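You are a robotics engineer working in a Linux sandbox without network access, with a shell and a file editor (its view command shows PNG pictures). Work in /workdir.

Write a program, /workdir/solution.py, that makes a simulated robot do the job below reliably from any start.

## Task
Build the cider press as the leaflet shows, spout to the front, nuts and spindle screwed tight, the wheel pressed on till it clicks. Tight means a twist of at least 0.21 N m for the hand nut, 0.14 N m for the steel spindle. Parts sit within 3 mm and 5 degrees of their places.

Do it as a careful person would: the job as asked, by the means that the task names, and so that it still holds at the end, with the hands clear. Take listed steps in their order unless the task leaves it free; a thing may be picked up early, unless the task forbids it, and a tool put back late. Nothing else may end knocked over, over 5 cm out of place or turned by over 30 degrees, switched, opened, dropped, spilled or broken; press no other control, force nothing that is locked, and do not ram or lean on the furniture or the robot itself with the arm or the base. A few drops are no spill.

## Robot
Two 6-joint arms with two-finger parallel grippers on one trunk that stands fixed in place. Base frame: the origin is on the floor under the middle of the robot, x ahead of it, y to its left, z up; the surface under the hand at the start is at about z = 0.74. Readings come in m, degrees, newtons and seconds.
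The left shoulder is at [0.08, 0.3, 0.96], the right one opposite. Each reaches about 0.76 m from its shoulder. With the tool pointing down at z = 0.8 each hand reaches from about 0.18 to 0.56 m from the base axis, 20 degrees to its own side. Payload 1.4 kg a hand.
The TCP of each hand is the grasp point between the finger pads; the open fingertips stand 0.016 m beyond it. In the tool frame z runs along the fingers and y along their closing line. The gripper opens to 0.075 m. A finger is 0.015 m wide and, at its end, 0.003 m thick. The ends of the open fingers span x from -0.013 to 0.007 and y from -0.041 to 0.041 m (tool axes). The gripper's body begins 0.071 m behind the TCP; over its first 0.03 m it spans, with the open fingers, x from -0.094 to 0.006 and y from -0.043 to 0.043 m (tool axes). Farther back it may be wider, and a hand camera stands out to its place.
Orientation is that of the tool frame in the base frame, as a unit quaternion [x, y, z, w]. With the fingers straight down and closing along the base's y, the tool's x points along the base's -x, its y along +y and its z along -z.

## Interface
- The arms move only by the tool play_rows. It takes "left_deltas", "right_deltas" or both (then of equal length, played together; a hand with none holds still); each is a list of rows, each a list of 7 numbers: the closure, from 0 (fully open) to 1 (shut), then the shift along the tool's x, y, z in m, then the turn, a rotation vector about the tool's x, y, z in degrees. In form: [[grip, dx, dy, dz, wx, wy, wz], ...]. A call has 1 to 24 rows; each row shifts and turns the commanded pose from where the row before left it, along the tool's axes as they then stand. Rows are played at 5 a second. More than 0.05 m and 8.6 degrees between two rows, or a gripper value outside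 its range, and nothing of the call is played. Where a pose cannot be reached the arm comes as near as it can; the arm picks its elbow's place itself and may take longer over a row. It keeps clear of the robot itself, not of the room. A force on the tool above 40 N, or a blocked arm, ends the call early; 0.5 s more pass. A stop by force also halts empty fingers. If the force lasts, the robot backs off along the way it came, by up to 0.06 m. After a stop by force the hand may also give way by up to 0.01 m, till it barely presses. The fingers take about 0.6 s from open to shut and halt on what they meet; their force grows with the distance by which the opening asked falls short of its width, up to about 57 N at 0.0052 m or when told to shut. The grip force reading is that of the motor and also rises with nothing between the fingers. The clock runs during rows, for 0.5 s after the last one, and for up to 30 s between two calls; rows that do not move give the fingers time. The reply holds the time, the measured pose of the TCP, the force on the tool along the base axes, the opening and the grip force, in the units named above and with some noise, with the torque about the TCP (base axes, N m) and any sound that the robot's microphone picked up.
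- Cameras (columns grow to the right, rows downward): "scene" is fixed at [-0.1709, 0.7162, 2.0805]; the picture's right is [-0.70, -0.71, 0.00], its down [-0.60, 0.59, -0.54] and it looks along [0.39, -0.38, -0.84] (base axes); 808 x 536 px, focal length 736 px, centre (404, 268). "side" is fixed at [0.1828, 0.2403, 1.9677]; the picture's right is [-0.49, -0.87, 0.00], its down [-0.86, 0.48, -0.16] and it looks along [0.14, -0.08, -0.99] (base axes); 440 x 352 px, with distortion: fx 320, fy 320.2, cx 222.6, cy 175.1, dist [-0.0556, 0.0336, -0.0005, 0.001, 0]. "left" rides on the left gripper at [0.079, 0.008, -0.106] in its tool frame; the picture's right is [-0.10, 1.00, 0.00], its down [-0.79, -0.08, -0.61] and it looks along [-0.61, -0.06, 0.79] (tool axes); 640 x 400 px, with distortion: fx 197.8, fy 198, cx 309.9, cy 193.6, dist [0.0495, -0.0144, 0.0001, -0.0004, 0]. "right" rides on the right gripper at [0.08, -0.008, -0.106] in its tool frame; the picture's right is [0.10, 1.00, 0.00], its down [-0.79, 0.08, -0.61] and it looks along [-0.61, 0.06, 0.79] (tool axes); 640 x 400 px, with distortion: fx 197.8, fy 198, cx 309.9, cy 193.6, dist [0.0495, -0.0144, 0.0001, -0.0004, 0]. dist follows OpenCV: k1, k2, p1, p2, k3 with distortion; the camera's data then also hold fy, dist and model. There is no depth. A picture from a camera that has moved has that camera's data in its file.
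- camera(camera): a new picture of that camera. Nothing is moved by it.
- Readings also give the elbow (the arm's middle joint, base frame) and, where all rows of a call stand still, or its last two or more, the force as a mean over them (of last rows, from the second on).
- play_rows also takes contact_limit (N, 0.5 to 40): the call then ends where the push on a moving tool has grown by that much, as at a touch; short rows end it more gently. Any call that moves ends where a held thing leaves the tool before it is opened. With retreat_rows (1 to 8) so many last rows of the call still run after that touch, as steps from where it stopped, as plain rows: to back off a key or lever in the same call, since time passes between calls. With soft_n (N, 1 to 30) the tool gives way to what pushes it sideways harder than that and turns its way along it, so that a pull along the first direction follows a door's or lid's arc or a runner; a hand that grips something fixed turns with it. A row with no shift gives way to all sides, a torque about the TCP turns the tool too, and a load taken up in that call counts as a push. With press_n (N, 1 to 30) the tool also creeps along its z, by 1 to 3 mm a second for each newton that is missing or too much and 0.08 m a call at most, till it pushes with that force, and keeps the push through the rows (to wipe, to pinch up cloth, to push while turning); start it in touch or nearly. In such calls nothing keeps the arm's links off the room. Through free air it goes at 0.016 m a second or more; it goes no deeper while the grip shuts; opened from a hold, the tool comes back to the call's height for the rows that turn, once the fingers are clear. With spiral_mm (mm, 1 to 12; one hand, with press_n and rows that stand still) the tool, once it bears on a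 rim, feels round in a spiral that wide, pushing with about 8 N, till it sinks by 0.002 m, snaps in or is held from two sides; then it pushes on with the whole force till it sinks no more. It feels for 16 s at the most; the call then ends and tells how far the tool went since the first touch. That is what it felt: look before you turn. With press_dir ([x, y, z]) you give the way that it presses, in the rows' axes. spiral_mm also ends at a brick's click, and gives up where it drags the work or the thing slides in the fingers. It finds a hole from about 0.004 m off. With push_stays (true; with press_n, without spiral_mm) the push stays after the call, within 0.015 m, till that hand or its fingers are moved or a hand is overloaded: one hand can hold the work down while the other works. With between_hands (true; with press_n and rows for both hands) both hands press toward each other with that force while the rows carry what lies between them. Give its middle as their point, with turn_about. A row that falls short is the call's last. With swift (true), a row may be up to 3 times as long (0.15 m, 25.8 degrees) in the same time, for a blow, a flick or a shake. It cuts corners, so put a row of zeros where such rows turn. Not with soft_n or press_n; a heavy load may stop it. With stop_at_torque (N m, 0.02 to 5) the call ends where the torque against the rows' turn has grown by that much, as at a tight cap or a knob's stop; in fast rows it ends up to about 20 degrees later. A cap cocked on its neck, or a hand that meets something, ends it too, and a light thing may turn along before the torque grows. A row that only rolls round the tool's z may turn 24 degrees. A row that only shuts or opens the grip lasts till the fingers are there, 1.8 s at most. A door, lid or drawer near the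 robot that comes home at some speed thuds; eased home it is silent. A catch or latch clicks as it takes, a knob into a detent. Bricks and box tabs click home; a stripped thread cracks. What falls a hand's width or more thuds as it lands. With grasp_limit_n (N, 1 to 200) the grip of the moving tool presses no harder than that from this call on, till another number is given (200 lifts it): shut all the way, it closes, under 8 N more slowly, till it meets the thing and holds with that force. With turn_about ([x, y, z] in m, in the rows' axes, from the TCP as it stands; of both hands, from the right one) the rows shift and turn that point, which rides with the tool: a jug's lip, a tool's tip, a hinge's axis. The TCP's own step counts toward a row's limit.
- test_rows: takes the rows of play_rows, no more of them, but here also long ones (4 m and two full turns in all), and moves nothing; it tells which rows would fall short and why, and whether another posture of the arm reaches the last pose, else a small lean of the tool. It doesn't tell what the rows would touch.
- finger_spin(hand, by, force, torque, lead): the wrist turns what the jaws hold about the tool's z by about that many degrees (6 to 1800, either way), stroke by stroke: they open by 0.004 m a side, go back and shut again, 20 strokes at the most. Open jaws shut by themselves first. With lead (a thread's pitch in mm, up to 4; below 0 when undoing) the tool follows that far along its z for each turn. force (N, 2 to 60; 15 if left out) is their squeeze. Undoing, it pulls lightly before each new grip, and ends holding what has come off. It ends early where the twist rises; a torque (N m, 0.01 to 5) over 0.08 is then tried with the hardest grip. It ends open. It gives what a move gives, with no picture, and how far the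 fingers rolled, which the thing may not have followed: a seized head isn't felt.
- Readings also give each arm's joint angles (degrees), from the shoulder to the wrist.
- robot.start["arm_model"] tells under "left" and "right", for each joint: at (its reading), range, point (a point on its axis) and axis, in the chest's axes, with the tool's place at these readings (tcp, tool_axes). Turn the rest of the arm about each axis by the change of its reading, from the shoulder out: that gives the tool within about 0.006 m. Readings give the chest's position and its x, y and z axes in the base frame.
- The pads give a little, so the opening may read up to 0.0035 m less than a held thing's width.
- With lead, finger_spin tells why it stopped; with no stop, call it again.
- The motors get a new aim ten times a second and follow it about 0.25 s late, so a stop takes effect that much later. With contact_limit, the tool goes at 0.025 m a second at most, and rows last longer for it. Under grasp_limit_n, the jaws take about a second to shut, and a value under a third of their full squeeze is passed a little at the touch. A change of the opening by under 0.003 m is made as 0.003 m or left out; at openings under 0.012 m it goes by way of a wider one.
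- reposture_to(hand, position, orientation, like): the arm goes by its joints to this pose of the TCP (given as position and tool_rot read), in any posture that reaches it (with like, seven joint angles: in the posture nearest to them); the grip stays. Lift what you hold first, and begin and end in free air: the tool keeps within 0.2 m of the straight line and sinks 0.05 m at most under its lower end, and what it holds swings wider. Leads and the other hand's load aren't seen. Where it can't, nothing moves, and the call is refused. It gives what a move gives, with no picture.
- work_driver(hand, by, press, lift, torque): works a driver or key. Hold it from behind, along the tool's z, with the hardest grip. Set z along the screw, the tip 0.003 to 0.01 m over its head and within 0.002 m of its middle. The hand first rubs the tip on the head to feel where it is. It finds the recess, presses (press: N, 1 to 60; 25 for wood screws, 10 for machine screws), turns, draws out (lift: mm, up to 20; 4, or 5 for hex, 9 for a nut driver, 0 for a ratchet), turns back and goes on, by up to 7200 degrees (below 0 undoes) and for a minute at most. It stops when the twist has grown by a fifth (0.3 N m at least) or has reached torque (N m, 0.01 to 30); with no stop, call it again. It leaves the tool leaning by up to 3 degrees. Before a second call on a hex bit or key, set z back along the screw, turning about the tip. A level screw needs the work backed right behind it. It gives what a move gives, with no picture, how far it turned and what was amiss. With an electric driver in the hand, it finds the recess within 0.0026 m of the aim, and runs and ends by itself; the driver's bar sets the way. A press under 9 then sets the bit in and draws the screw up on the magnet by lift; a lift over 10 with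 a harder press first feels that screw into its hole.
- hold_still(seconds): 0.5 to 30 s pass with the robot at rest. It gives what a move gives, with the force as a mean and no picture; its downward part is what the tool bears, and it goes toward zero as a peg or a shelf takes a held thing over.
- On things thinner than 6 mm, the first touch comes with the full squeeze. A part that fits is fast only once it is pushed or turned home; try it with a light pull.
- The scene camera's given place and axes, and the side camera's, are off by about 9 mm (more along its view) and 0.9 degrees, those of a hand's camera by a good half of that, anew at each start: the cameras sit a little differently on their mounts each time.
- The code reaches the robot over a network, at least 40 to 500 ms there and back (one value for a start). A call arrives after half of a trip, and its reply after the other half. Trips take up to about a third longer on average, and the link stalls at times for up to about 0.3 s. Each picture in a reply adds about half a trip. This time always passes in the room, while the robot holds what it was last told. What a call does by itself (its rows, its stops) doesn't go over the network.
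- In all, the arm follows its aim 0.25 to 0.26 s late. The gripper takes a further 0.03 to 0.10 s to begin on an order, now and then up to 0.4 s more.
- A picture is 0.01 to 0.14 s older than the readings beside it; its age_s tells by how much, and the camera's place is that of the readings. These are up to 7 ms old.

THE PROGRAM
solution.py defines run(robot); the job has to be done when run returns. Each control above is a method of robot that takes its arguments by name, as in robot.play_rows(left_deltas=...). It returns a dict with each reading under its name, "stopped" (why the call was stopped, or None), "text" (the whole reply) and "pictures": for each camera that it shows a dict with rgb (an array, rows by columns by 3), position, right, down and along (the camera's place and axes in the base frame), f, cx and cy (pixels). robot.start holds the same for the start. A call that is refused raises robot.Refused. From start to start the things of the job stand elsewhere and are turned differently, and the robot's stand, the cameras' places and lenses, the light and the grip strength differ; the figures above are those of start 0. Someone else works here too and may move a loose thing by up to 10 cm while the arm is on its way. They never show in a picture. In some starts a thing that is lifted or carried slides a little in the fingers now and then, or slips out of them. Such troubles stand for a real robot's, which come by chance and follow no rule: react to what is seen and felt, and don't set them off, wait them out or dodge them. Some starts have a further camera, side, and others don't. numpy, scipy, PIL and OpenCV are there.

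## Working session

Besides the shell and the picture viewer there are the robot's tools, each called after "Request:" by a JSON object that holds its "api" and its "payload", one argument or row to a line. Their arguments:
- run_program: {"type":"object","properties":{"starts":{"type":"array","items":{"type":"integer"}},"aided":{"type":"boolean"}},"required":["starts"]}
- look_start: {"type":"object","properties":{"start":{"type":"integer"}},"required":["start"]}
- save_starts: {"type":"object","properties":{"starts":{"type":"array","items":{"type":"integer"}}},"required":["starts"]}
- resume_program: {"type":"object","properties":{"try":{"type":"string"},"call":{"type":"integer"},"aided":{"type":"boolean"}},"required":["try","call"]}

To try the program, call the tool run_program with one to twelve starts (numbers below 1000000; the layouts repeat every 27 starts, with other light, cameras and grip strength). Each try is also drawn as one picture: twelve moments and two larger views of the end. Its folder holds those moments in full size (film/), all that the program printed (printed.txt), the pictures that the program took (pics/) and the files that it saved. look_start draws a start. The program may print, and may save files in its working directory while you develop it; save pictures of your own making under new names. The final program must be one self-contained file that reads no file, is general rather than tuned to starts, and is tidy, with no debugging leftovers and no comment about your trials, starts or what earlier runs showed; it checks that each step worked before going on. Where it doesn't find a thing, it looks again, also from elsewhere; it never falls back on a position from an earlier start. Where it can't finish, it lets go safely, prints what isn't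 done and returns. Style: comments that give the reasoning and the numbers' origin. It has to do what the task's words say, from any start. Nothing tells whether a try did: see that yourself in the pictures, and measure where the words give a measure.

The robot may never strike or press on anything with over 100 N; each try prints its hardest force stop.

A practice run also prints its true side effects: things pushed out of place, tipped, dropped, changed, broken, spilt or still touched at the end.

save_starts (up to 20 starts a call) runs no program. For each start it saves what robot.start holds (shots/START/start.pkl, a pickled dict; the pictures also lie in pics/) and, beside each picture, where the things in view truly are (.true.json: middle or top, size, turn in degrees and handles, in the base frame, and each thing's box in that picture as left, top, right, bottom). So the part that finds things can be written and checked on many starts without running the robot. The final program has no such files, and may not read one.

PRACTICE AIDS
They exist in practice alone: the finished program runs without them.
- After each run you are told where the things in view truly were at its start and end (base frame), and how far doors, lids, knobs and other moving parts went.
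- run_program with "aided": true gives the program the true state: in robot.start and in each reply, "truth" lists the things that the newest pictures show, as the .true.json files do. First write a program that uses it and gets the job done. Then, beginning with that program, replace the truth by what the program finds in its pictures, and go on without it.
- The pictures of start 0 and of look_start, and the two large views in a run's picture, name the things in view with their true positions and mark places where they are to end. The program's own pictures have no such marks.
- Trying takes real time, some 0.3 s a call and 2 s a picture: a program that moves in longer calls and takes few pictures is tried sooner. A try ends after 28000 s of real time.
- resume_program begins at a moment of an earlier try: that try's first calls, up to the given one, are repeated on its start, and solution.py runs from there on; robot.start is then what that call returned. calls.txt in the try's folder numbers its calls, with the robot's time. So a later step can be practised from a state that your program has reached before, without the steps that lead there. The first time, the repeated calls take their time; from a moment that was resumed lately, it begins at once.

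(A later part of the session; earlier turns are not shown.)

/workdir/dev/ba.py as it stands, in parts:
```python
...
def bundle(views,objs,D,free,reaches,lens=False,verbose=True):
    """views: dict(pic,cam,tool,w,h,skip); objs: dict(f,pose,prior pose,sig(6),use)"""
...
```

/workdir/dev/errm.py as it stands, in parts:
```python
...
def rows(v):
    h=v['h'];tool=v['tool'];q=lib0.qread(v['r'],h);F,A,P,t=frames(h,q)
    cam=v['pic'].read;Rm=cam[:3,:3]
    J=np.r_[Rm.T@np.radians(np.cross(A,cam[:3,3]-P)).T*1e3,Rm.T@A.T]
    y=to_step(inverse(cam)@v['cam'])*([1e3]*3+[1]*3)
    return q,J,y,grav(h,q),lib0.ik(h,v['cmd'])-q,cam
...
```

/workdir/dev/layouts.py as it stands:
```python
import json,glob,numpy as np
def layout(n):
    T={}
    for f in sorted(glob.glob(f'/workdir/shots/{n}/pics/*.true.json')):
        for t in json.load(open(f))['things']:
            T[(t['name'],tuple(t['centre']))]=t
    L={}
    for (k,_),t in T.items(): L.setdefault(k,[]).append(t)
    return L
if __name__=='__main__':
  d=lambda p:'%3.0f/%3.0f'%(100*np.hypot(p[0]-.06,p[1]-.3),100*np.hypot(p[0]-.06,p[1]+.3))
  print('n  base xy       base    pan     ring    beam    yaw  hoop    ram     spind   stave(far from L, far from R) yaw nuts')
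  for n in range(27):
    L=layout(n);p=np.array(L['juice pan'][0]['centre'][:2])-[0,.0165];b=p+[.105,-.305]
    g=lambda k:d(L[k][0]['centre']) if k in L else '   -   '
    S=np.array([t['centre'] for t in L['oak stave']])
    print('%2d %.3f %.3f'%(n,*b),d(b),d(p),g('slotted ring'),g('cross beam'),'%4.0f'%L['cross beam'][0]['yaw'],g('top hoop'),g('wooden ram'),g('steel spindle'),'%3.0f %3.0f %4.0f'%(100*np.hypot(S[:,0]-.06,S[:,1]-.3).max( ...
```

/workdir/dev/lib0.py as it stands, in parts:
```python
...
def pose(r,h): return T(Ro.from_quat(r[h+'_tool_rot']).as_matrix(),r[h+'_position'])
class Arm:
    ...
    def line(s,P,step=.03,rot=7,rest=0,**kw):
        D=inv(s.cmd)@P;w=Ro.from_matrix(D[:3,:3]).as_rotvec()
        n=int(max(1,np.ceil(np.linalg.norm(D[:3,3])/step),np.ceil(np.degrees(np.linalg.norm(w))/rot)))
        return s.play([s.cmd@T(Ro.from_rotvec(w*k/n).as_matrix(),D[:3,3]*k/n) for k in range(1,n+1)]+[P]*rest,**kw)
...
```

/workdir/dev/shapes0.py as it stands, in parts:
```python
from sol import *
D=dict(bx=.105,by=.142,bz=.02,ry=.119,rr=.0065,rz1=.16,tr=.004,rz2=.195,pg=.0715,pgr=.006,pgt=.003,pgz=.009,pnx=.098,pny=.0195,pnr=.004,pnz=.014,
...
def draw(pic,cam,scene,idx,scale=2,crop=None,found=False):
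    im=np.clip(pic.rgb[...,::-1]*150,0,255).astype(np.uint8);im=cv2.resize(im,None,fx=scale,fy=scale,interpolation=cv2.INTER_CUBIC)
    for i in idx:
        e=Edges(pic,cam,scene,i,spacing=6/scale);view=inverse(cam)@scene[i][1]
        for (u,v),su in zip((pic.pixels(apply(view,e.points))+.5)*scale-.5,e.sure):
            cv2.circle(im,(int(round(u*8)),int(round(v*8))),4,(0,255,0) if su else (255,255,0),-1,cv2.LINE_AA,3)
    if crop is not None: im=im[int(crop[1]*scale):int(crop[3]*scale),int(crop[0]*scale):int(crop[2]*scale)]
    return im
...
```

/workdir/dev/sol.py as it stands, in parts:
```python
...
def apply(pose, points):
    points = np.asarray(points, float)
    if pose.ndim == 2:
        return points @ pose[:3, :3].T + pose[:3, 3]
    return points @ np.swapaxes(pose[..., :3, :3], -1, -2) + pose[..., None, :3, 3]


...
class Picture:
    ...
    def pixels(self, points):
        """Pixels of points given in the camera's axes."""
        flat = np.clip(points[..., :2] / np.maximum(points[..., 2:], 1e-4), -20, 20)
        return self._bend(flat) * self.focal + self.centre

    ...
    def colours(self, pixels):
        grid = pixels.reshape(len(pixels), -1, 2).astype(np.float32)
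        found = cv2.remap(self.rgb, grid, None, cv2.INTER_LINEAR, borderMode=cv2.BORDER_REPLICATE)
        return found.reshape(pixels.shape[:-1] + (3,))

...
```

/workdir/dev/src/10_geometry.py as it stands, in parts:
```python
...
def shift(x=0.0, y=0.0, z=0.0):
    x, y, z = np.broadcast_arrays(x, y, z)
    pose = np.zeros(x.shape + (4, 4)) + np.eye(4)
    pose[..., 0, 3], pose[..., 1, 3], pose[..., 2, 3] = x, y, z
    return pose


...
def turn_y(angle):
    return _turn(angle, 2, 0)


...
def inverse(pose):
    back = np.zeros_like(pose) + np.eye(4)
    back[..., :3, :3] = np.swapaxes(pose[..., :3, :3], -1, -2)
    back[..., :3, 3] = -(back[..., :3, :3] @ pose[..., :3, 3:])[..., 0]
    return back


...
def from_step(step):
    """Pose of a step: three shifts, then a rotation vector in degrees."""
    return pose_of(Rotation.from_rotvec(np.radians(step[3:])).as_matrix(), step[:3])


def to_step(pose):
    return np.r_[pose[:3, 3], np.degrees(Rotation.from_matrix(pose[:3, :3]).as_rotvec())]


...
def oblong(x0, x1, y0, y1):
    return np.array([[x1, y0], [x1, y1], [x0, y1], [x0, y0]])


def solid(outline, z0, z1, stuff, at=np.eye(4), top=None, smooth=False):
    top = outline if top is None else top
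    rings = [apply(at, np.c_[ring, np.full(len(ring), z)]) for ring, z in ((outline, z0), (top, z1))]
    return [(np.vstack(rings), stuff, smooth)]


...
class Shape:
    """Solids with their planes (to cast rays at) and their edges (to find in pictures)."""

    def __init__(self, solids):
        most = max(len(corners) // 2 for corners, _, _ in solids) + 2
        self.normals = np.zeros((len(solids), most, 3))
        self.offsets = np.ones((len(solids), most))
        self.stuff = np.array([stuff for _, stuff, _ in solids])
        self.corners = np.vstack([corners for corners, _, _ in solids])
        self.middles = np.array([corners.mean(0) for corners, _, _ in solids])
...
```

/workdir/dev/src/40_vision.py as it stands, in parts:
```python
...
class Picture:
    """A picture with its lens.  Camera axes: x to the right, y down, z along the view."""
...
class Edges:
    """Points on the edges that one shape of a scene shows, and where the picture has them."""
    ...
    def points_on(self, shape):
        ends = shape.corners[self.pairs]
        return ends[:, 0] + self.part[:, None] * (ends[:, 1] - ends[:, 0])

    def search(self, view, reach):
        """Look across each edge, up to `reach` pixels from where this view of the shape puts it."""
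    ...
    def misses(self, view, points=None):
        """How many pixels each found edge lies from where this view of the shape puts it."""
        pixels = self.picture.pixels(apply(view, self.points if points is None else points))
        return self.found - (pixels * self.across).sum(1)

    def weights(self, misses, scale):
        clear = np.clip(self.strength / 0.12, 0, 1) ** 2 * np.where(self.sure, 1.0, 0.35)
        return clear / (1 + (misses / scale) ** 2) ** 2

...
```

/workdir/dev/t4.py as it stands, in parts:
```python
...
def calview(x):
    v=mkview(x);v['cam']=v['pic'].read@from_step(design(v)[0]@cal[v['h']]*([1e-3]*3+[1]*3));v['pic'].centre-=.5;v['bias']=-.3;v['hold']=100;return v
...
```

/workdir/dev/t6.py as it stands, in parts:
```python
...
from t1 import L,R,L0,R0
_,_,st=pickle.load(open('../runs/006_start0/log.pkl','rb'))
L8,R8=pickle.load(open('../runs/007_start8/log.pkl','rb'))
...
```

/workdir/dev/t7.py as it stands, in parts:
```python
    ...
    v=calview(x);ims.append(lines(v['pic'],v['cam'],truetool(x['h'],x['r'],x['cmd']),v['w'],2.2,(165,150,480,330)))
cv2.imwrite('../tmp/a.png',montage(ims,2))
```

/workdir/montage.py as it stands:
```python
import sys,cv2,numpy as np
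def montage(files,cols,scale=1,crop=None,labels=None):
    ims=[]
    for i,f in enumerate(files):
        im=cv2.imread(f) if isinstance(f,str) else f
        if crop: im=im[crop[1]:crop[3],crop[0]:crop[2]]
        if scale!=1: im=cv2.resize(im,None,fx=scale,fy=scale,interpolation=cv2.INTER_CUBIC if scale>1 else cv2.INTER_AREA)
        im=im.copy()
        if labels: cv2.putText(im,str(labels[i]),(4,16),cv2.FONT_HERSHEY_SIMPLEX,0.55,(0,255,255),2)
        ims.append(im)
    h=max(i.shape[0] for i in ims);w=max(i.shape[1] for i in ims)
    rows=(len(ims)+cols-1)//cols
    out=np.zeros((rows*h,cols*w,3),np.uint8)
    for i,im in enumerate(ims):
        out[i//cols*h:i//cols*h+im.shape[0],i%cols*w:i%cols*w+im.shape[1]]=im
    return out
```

Request:
{"api": "run_program", "payload": {
  "starts": [0],
  "aided": true
}}

```text
start 0: the program ran to its end; ended at 63 s after 81 calls; force stops 0; side effects: none; picture: runs/009_start0/film.png
truly, at the start (base frame, m): juice pan middle [0.39, 0.422, 0.752], turned -180.0 degrees; slotted ring middle [0.616, 0.355, 0.75], turned 120.0 degrees; oak stave middle [0.299, -0.105, 0.798], turned -90.0 degrees; oak stave middle [0.299, -0.159, 0.798], turned -90.0 degrees; oak stave middle [0.299, -0.213, 0.798], turned -90.0 degrees; oak stave middle [0.299, -0.267, 0.798], turned -90.0 degrees; oak stave middle [0.349, -0.105, 0.798], turned -90.0 degrees; oak stave middle [0.349, -0.159, 0.798], turned -90.0 degrees; oak stave middle [0.349, -0.213, 0.798], turned -90.0 degrees; oak stave middle [0.349, -0.267, 0.798], turned -90.0 degrees; top hoop middle [0.537, -0.157, 0.749], turned 26.0 degrees; wooden ram middle [0.461, -0.354, 0.798], turned 89.0 degrees; cross beam middle [0.311, 0.08, 0.751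], turned -94.0 degrees; hand nut middle [0.329, 0.549, 0.749], turned -113.0 degrees; hand nut middle [0.392, 0.281, 0.749], turned -89.0 degrees; steel spindle middle [0.298, -0.366, 0.751], turned -77.0 degrees
truly, at the end (base frame, m): juice pan middle [0.39, 0.422, 0.752], turned -180.0 degrees; slotted ring middle [0.616, 0.355, 0.75], turned 120.0 degrees; oak stave middle [0.299, -0.105, 0.798], turned -90.0 degrees; oak stave middle [0.299, -0.159, 0.798], turned -90.0 degrees; oak stave middle [0.299, -0.213, 0.798], turned -90.0 degrees; oak stave middle [0.299, -0.267, 0.798], turned -90.0 degrees; oak stave middle [0.349, -0.105, 0.798], turned -90.0 degrees; oak stave middle [0.349, -0.159, 0.798], turned -90.0 degrees; oak stave middle [0.349, -0.213, 0.798], turned -90.0 degrees; oak stave middle [0.349, -0.267, 0.798], turned -90.0 degrees; top hoop middle [0.537, -0.157, 0.749], turned 26.0 degrees; wooden ram middle [0.461, -0.354, 0.798], turned 89.0 degrees; cross beam middle [0.311, 0.08, 0.751], turned -94.0 degrees; hand nut middle [0.329, 0.549, 0.749], turned -113.0 degrees; hand nut middle [0.392, 0.281, 0.749], turned -89.0 degrees; steel spindle middle [0.298, -0.366, 0.751], turned -77.0 degrees
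```

```bash
cd /workdir/dev; cat > t8.py <<'E'
from t4 import *
import glob
log=pickle.load(open(sorted(glob.glob('../runs/*_start0/log.pkl'))[-1],'rb'))
vs=[calview(x) for x in log]
ob=[dict(o) for o in objs]
for o in ob: o['sig']=[1e-6]*3+[1e-4]*3;o['prior']=o['pose'].copy()
for v in vs: v['hold']=1
bundle(vs,ob,D,[],[8,5,3,2,2],verbose=False)
m=inverse(vs[0]['tool'])@vs[0]['pic'].read
qr0=None
for v in vs:
    qr=lib0.ik('left',v['pic'].read@inverse(m));q,J,y,tau,lag,cam=rows(v)
    if qr0 is None: qr0=qr;c0=v['cam'];qc0=lib0.ik('left',v['cmd'])
    j=int(v['tag'][1]) if v['tag'][0]=='j' else 0
    if v['tag']!=globals().get('last'): c0=globals().get('pc',v['cam']);qr0=globals().get('pq',qr)
    last=v['tag'];d=to_step(inverse(c0)@v['cam'])*([1e3]*3+[1]*3);W=np.array([1,1,1,3,3,3.])
    print(v['tag'],'lag %.2f'%(lib0.ik('left',v['cmd'])-qr)[j],'read %.2f'%(qr-qr0)[j],'true %.2f'%((J[:,j]*W)@(d*W)/((J[:,j]*W)**2).sum()),'others',qr-qr0,'q %.2f'%v['q'])
    pc=v['cam'];pq=qr
E
python t8.py
```

```text
{}
start lag 0.24 read 0.00 true 0.00 others [0. 0. 0. 0. 0. 0.] q 0.94
j0 lag 0.12 read -0.03 true 0.00 others [-0.03  0.02  0.02  0.   -0.01 -0.01] q 0.93
j0 lag -0.01 read -0.05 true 0.00 others [-0.05  0.02  0.04  0.03  0.05 -0.  ] q 0.94
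j0 lag -0.10 read -0.11 true 0.01 others [-0.11  0.03  0.08  0.07  0.05  0.01] q 0.91
j0 lag -0.15 read -0.21 true 0.01 others [-0.21  0.02  0.11  0.07  0.03 -0.  ] q 0.93
j0 lag -0.18 read -0.34 true -0.01 others [-0.34 -0.02  0.16  0.11 -0.02  0.02] q 0.92
j0 lag -0.34 read -0.33 true -0.03 others [-0.33  0.01  0.15  0.52  0.15  0.13] q 0.94
j0 lag -0.44 read -0.37 true -0.06 others [-0.37  0.02  0.17  0.53  0.13  0.11] q 0.94
j0 lag -0.43 read -0.53 true -0.21 others [-0.53  0.09  0.09  0.55  0.18  0.16] q 0.93
j0 lag -0.45 read -0.66 true -0.35 others [-0.66  0.08  0.15  0.53  0.18  0.14] q 0.93
j4 lag 0.17 read -0.00 true 0.02 others [-0.02  0.02  0.    0.01 -0.   -0.  ] q 0.92
j4 lag -0.05 read -0.08 true 0.03 others [-0.03  0.02  0.02  0.01 -0.08  0.08] q 0.92
j4 lag -0.29 read -0.14 true 0.05 others [-0.04  0.03  0.03  0.01 -0.14  0.06] q 0.93
j4 lag -0.57 read -0.16 true 0.06 others [-0.06 -0.01  0.12 -0.02 -0.16  0.07] q 0.93
j4 lag -0.78 read -0.24 true 0.08 others [-0.1   0.    0.13 -0.02 -0.24  0.08] q 0.93
j4 lag -0.98 read -0.35 true -0.05 others [-0.06  0.07  0.11 -0.02 -0.35  0.1 ] q 0.95
j4 lag -1.20 read -0.43 true -0.12 others [-0.05  0.08  0.12 -0.02 -0.43  0.11] q 0.94
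j4 lag -0.92 read -1.01 true -0.61 others [-0.14  0.1   0.08  0.03 -1.01  0.08] q 0.92
j3 lag 0.02 read -0.01 true 0.01 others [ 0.    0.01  0.01 -0.01 -0.   -0.  ] q 0.92
j3 lag -0.45 read -0.05 true 0.03 others [-0.02  0.05  0.   -0.05 -0.01 -0.02] q 0.92
j3 lag -0.90 read -0.09 true 0.02 others [ 0.01 -0.    0.06 -0.09 -0.16  0.01] q 0.93
j3 lag -0.90 read -0.60 true -0.41 others [-0.02  0.02  0.1  -0.6  -0.28  0.  ] q 0.93
j3 lag -1.04 read -0.95 true -0.77 others [-0.01  0.02  0.09 -0.95 -0.36  0.01] q 0.92
j3 lag -1.45 read -1.04 true -0.90 others [ 0.    0.1  -0.02 -1.04 -0.3   0.02] q 0.94
j3 lag -1.12 read -1.87 true -1.70 others [-0.05  0.07  0.03 -1.87 -0.37 -0.02] q 0.94
j2 lag -0.08 read -0.06 true -0.00 others [-0.01  0.02 -0.06  0.04 -0.    0.01] q 0.92
j2 lag -0.50 read -0.03 true -0.05 others [ 0.01  0.04 -0.03 -0.11  0.02  0.05] q 0.93
j2 lag -0.75 read -0.18 true -0.18 others [-0.06  0.03 -0.18 -0.09 -0.05  0.01] q 0.90
j2 lag -0.81 read -0.52 true -0.44 others [-0.03  0.07 -0.52 -0.07 -0.01  0.02] q 0.92
j2 lag -0.98 read -0.75 true -0.81 others [-0.05  0.04 -0.75 -0.18 -0.04 -0.  ] q 0.91
j2 lag -0.91 read -1.22 true -1.19 others [-0.03  0.07 -1.22 -0.12 -0.02  0.02] q 0.93
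j2 lag -0.89 read -1.64 true -1.56 others [-0.04  0.11 -1.64 -0.11 -0.01  0.02] q 0.92
j1 lag 0.35 read -0.05 true -0.17 others [-0.04 -0.05 -0.19 -0.03 -0.05 -0.01] q 0.92
j1 lag -0.11 read -0.08 true -0.18 others [-0.04 -0.08 -0.21 -0.04 -0.04 -0.02] q 0.92
j1 lag -0.58 read -0.12 true -0.20 others [-0.03 -0.12 -0.25 -0.03 -0.05 -0.01] q 0.91
j1 lag -1.02 read -0.18 true -0.25 others [-0.   -0.18 -0.2  -0.15 -0.02  0.01] q 0.93
j1 lag -1.50 read -0.19 true -0.28 others [-0.   -0.19 -0.28 -0.11 -0.02  0.01] q 0.93
j1 lag -1.78 read -0.42 true -0.56 others [-0.03 -0.42 -0.36 -0.08 -0.02 -0.01] q 0.94
j1 lag -1.76 read -0.93 true -1.07 others [-0.02 -0.93 -0.37 -0.12 -0.   -0.01] q 0.91
```

```bash
cd /workdir
python -c "
import cv2,numpy as np
from montage import montage
f=['runs/006_start0/pics/%s.png'%x for x in ('118_left','123_left','127_left','116_right')]
ims=[(255*(cv2.imread(x)/255.)**.5).astype(np.uint8) for x in f]
cv2.imwrite('tmp/a.png',montage(ims,2,2.2,(170,150,480,300)))"
```

```text
(no output)
```

View /workdir/tmp/a.png

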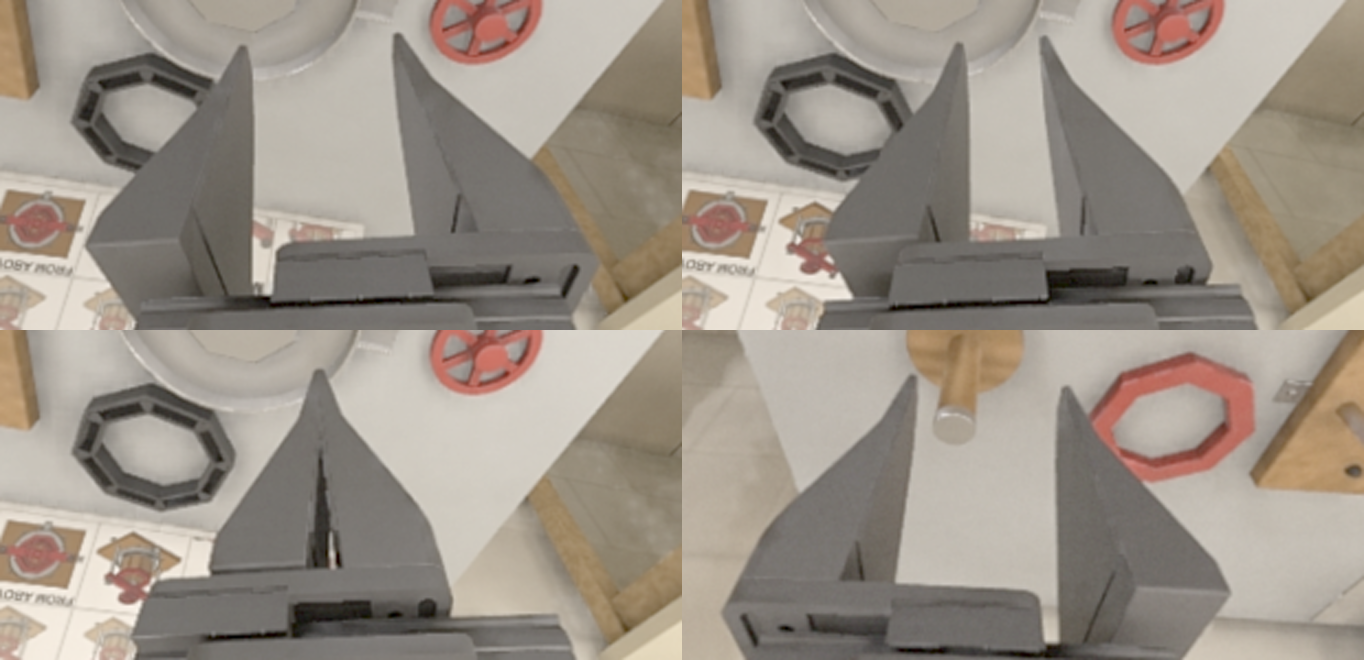

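```bash
cd /workdir/dev; cat > t9.py <<'E'
from ba import *
F=dict(a0=-1.5,b0=3,t0=1.6,a1=-3.5,b1=4.5,t1=3,a2=-17,b2=5,t2=8,u2=8,a3=-38,b3=5,t3=16,u3=19,i3=1.5,z2=-10)
def fingers(w,F):
    secs=[(16,F['a0'],F['b0'],0,F['t0'],F['t0']),(13,F['a1'],F['b1'],0,F['t1'],F['t1']),(F['z2'],F['a2'],F['b2'],0,F['t2'],F['u2']),(-33,F['a3'],F['b3'],F['i3'],F['t3'],F['u3'])]
    s=[]
    for k in (1,-1):
        at=shift(0,k*w/2)@np.diag([1,k,1,1.])
        o=[np.array([[b,i],[b,t],[a,u],[a,i]])*1e-3 for z,a,b,i,t,u in secs]
        for n in range(3): s+=solid(o[n+1],secs[n+1][0]*1e-3,secs[n][0]*1e-3,BLACK,at,o[n])
        s+=solid(oblong(-.095,.008,-.001,.035),-.072,-.031,HIDDEN,at,oblong(-.042,.008,-.001,.022))
    s+=solid(oblong(-.095,.008,-.06,.06),-.1,-.052,HIDDEN)
    return Shape(s)
UP=shift(.5,0,2)@turn_y(180)
V=[]
def add(p,r,h,key):
    pic=Picture(p);pic.rgb=pic.rgb/np.percentile(pic.rgb,70);pic.centre-=.5
    V.append(dict(pic=pic,cam=UP@inverse(lib0.pose(r,h))@pic.read,w=r[h+'_width'],key=key))
for n in range(27):
    r=pickle.load(open(f'../shots/{n}/start.pkl','rb'))
    for h in ('left','right'): add(r['pictures'][h],r,h,(n,h))
L,R,_=pickle.load(open('../runs/006_start0/log.pkl','rb'))
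for x in L[-3:]+R[-3:]+L[:2]+R[:2]: add(x['pic'],x['r'],x['h'],(0,x['h']))
keys=sorted({v['key'] for v in V});M={k:np.zeros(6) for k in keys};names=list(F);F0=dict(F)
for reach in (14,12,8,5,3,2,2,1.5):
    N=6*len(keys)+len(names);A=np.zeros((N,N));b=np.zeros(N);cache={};st=[]
    for v in V:
        if v['w'] not in cache: cache[v['w']]=(fingers(v['w'],F),[fingers(v['w'],{**F,k:F[k]+.01}) for k in names])
        sh,ds=cache[v['w']];cam=v['cam']@from_step(M[v['key']]);view=inverse(cam)@UP
        e=Edges(v['pic'],cam,[(sh,UP)],0,2).search(view,reach);e.found+=.3*e.sure*np.sign(e.stuff[0]-e.stuff[1]);m=e.misses(view);w=e.weights(m,reach/3)*e.sure
        J=np.c_[np.stack([(m-e.misses(inverse(cam@from_step(h*x))@UP))/h for x,h in zip(np.eye(6),[1e-5]*3+[1e-3]*3)],1),np.stack([(m-e.misses(view,e.points_on(s)))/.01 for s in ds],1)*(reach<10)]
        i=keys.index(v['key']);idx=np.r_[6*i:6*i+6,N-len(names):N];A[np.ix_(idx,idx)]+=J.T@(J*w[:,None]);b[idx]+=J.T@(m*w);st.append(np.median(abs(m[e.sure])))
    W=1/np.array([.004]*3+[.5]*3)**2
    for i,k in enumerate(keys): s=slice(6*i,6*i+6);A[s,s]+=np.diag(W);b[s]-=W*M[k]
    for i,k in enumerate(names): j=N-len(names)+i;A[j,j]+=1;b[j]+=F0[k]-F[k]
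    x=np.linalg.solve(A,b)
    for i,k in enumerate(keys): M[k]+=x[6*i:6*i+6]
    for i,k in enumerate(names): F[k]+=x[N-len(names)+i]
    print(reach,np.mean(st).round(2),np.max(st).round(2))
print({k:round(float(v),1) for k,v in F.items()})
X=np.array(list(M.values()))*([1e3]*3+[1]*3);print('mean',X.mean(0),'std',X.std(0));print(M[(0,'left')]*([1e3]*3+[1]*3),M[(0,'right')]*([1e3]*3+[1]*3))
cal=pickle.load(open('cal0.pkl','rb'));print(cal['left'][:6],cal['right'][:6])
cv2.imwrite('../tmp/a.png',montage([draw(v['pic'],v['cam']@from_step(M[v['key']]),[(fingers(v['w'],F),UP)],[0],3,(190,150,440,250)) for v in (V[5],V[8],V[55],V[56])],2))
E
python t9.py
```

```text
14 4.56 9.86
12 1.78 5.91
8 1.01 4.09
5 0.45 1.89
3 0.34 1.97
2 0.3 1.89
2 0.29 1.8
1.5 0.28 1.87
{'a0': 2.2, 'b0': -0.3, 't0': 1.6, 'a1': -5.1, 'b1': 6.6, 't1': 3.1, 'a2': -19.9, 'b2': 3.1, 't2': 8.5, 'u2': 8.1, 'a3': -40.8, 'b3': 7.5, 't3': 14.3, 'u3': 19.0, 'i3': 0.9, 'z2': -4.1}
mean [ 0.2   0.47 -2.66 -0.06  0.01  0.07] std [3.11 2.65 6.02 0.12 0.15 0.33]
[ -4.28   4.18 -10.84  -0.26  -0.13  -0.35] [  0.06  -0.17 -10.23  -0.07   0.05   0.61]
[-0.77  3.97 -8.33 -0.18 -1.01  0.7 ] [ 0.52  0.31 -9.05 -0.11 -0.2   0.2 ]
```

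View /workdir/tmp/a.png

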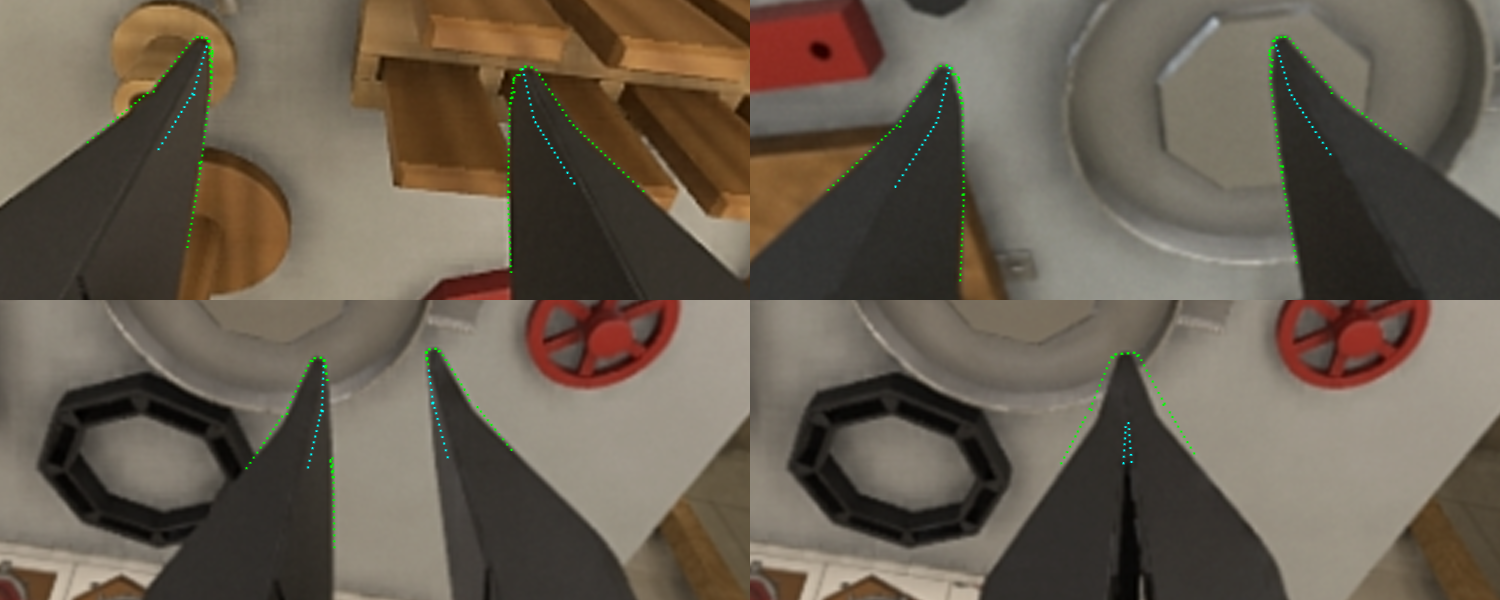

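```bash
cd /workdir/dev; python - <<'E'
s=open('t9.py').read()
s=s.replace("F=dict(a0=-1.5,b0=3,t0=1.6,a1=-3.5,b1=4.5,t1=3,a2=-17,b2=5,t2=8,u2=8,a3=-38,b3=5,t3=16,u3=19,i3=1.5,z2=-10)","F=dict(a0=-1.5,b0=3,t0=1.6,a1=-4.5,b1=5.5,t1=3,a2=-17,b2=5.5,t2=7.5,a3=-38,b3=5.5,t3=17,i=0,z2=-6,z0=16)")
s=s.replace("secs=[(16,F['a0'],F['b0'],0,F['t0'],F['t0']),(13,F['a1'],F['b1'],0,F['t1'],F['t1']),(F['z2'],F['a2'],F['b2'],0,F['t2'],F['u2']),(-33,F['a3'],F['b3'],F['i3'],F['t3'],F['u3'])]",
"secs=[(z,F['a%d'%n],F['b%d'%n],F['i'],F['t%d'%n],F['t%d'%n]) for n,z in enumerate((F['z0'],12,F['z2'],-33))]")
s=s.replace("L[-3:]+R[-3:]+L[:2]+R[:2]","L[-3:-1]+R[-3:-1]+L[:2]+R[:2]")
s=s.replace("    x=np.linalg.solve(A,b)","""    for c in range(6):
        ii=np.arange(len(keys))*6+c;A[np.ix_(ii,ii)]+=W[c]*20;b[ii]-=W[c]*20*sum(M[k][c] for k in keys)
    cal=pickle.load(open('cal0.pkl','rb'))
    for h in cal: i=keys.index((0,h));s=slice(6*i,6*i+6);A[s,s]+=np.diag(W*30);b[s]+=W*30*(cal[h][:6]*([1e-3]*3+[1]*3)-M[(0,h)])
    x=np.linalg.solve(A,b)""").replace("A[j,j]+=1;b[j]+=F0[k]-F[k]","A[j,j]+=30;b[j]+=30*(F0[k]-F[k])").replace("(14,12,8,5,3,2,2,1.5)","(16,14,12,8,5,4,3,2,2,2,1.5)")
open('t9.py','w').write(s)
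E
python t9.py
```

```text
16 4.65 10.63
14 1.67 5.37
12 1.17 4.43
8 0.92 2.21
5 0.41 1.85
4 0.32 1.33
3 0.29 0.7
2 0.28 0.54
2 0.29 0.53
2 0.29 0.54
1.5 0.29 0.53
{'a0': -1.4, 'b0': 2.9, 't0': 1.6, 'a1': -4.4, 'b1': 7.3, 't1': 2.7, 'a2': -17.8, 'b2': 5.0, 't2': 7.1, 'a3': -37.8, 'b3': 5.4, 't3': 16.7, 'i': -0.6, 'z2': -5.3, 'z0': 15.5}
mean [-0.01  0.01 -0.   -0.   -0.    0.  ] std [2.94 2.68 6.39 0.17 0.19 0.24]
[-1.68  3.74 -9.37 -0.18 -1.03  0.53] [ 0.64 -0.67 -8.81 -0.09 -0.17  0.29]
[-0.77  3.97 -8.33 -0.18 -1.01  0.7 ] [ 0.52  0.31 -9.05 -0.11 -0.2   0.2 ]
```

```bash
cd /workdir/dev; cp sol.py sol0.py; sed -i 's/^from sol import \*/from sol0 import */' shapes0.py
python - <<'E'
from ba import *
v,o,D=pickle.load(open('ba3.pkl','rb'));print({k:round(float(x)*1e3,1) for k,x in D.items()})
from layouts import layout
ims=[]
for n in (0,5,8,13,15,22):
    r=pickle.load(open(f'../shots/{n}/start.pkl','rb'));pic=Picture(r['pictures']['scene'])
    b=np.array(layout(n)['juice pan'][0]['centre'][:2])+[.105,-.3215]
    X,Y=np.meshgrid(np.arange(.45,-.4,-.004),np.arange(.9,-.9,-.004),indexing='ij');P=np.stack([X+b[0],Y+b[1],X*0+.74],-1)
    im=pic.colours(pic.pixels(apply(inverse(pic.read),P.reshape(-1,3))).reshape(X.shape+(2,)))[...,::-1].astype(np.uint8).copy()
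    for k in range(-3,5): cv2.line(im,(0,int((.45-k*.1)/.004)),(8,int((.45-k*.1)/.004)),(0,0,255) if k else (0,255,0))
    cv2.rectangle(im,(int((.9-.1475)/.004),int((.45-.1115)/.004)),(int((.9+.1475)/.004),int((.45+.1115)/.004)),(0,255,0));ims.append(im)
cv2.imwrite('../tmp/a.png',montage(ims,3))
E
```

```text
{'bx': 111.5, 'by': 147.5, 'bz': 19.6, 'ry': 122.4, 'rr': 7.9, 'rz1': 163.8, 'tr': 3.5, 'rz2': 202.6, 'pg': 73.0, 'pgr': 6.6, 'pgt': 6.7, 'pgz': 6.6, 'pnx': 104.3, 'pny': 19.5, 'pnr': 5.0, 'pnz': 13.6, 'ro': 70.5, 'ri': 50.4, 'rh': 19.7, 'so': 65.9, 'si': 54.2, 'sw': 20.3, 'ho': 71.6, 'hi': 50.3, 'hh': 14.8, 'bl': 138.4, 'bw': 16.2, 'bh': 20.4, 'bhy': 122.4, 'bhr': 3.0, 'bcr': 5.1, 'na': 14.8, 'nh': 16.9, 'nr': 4.0, 'po': 94.7, 'pi': 92.5, 'ph': 22.6, 'pf': 2.8, 'pb': 49.7, 'pbz': 7.4, 'spl': 127.4, 'spw': 12.1, 'spz': 9.9, 'sph': 14.0, 'wo': 44.1, 'wi': 35.0, 'wh': 8.5, 'whr': 12.8, 'whz': 22.4, 'wsw': 3.9, 'wsz': 6.8, 'ar': 48.9, 'ah': 13.4, 'asr': 14.0, 'asz': 113.1, 'acr': 14.5, 'acz': 113.8, 'sx': 20.1, 'sy': 5.0, 'sz': 96.6, 'kx': 112.2, 'ky': 46.2, 'kz': 28.6, 'kpx': 54.0, 'kpy': 25.0, 'kf': 8.0, 'or0': 28.3, 'oz0': 6.6, 'or1': 14.3, 'oz1': 48.4, 'ohr': 7.7, 'dr': 5.5, 'dz': 46.2, 'da': 13.0, 'dh': 63.5, 'dp': 3.9, 'dt': 78.4, 'hb': -0.8, 'bb': -0.3, 'nb': 4.3}
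```

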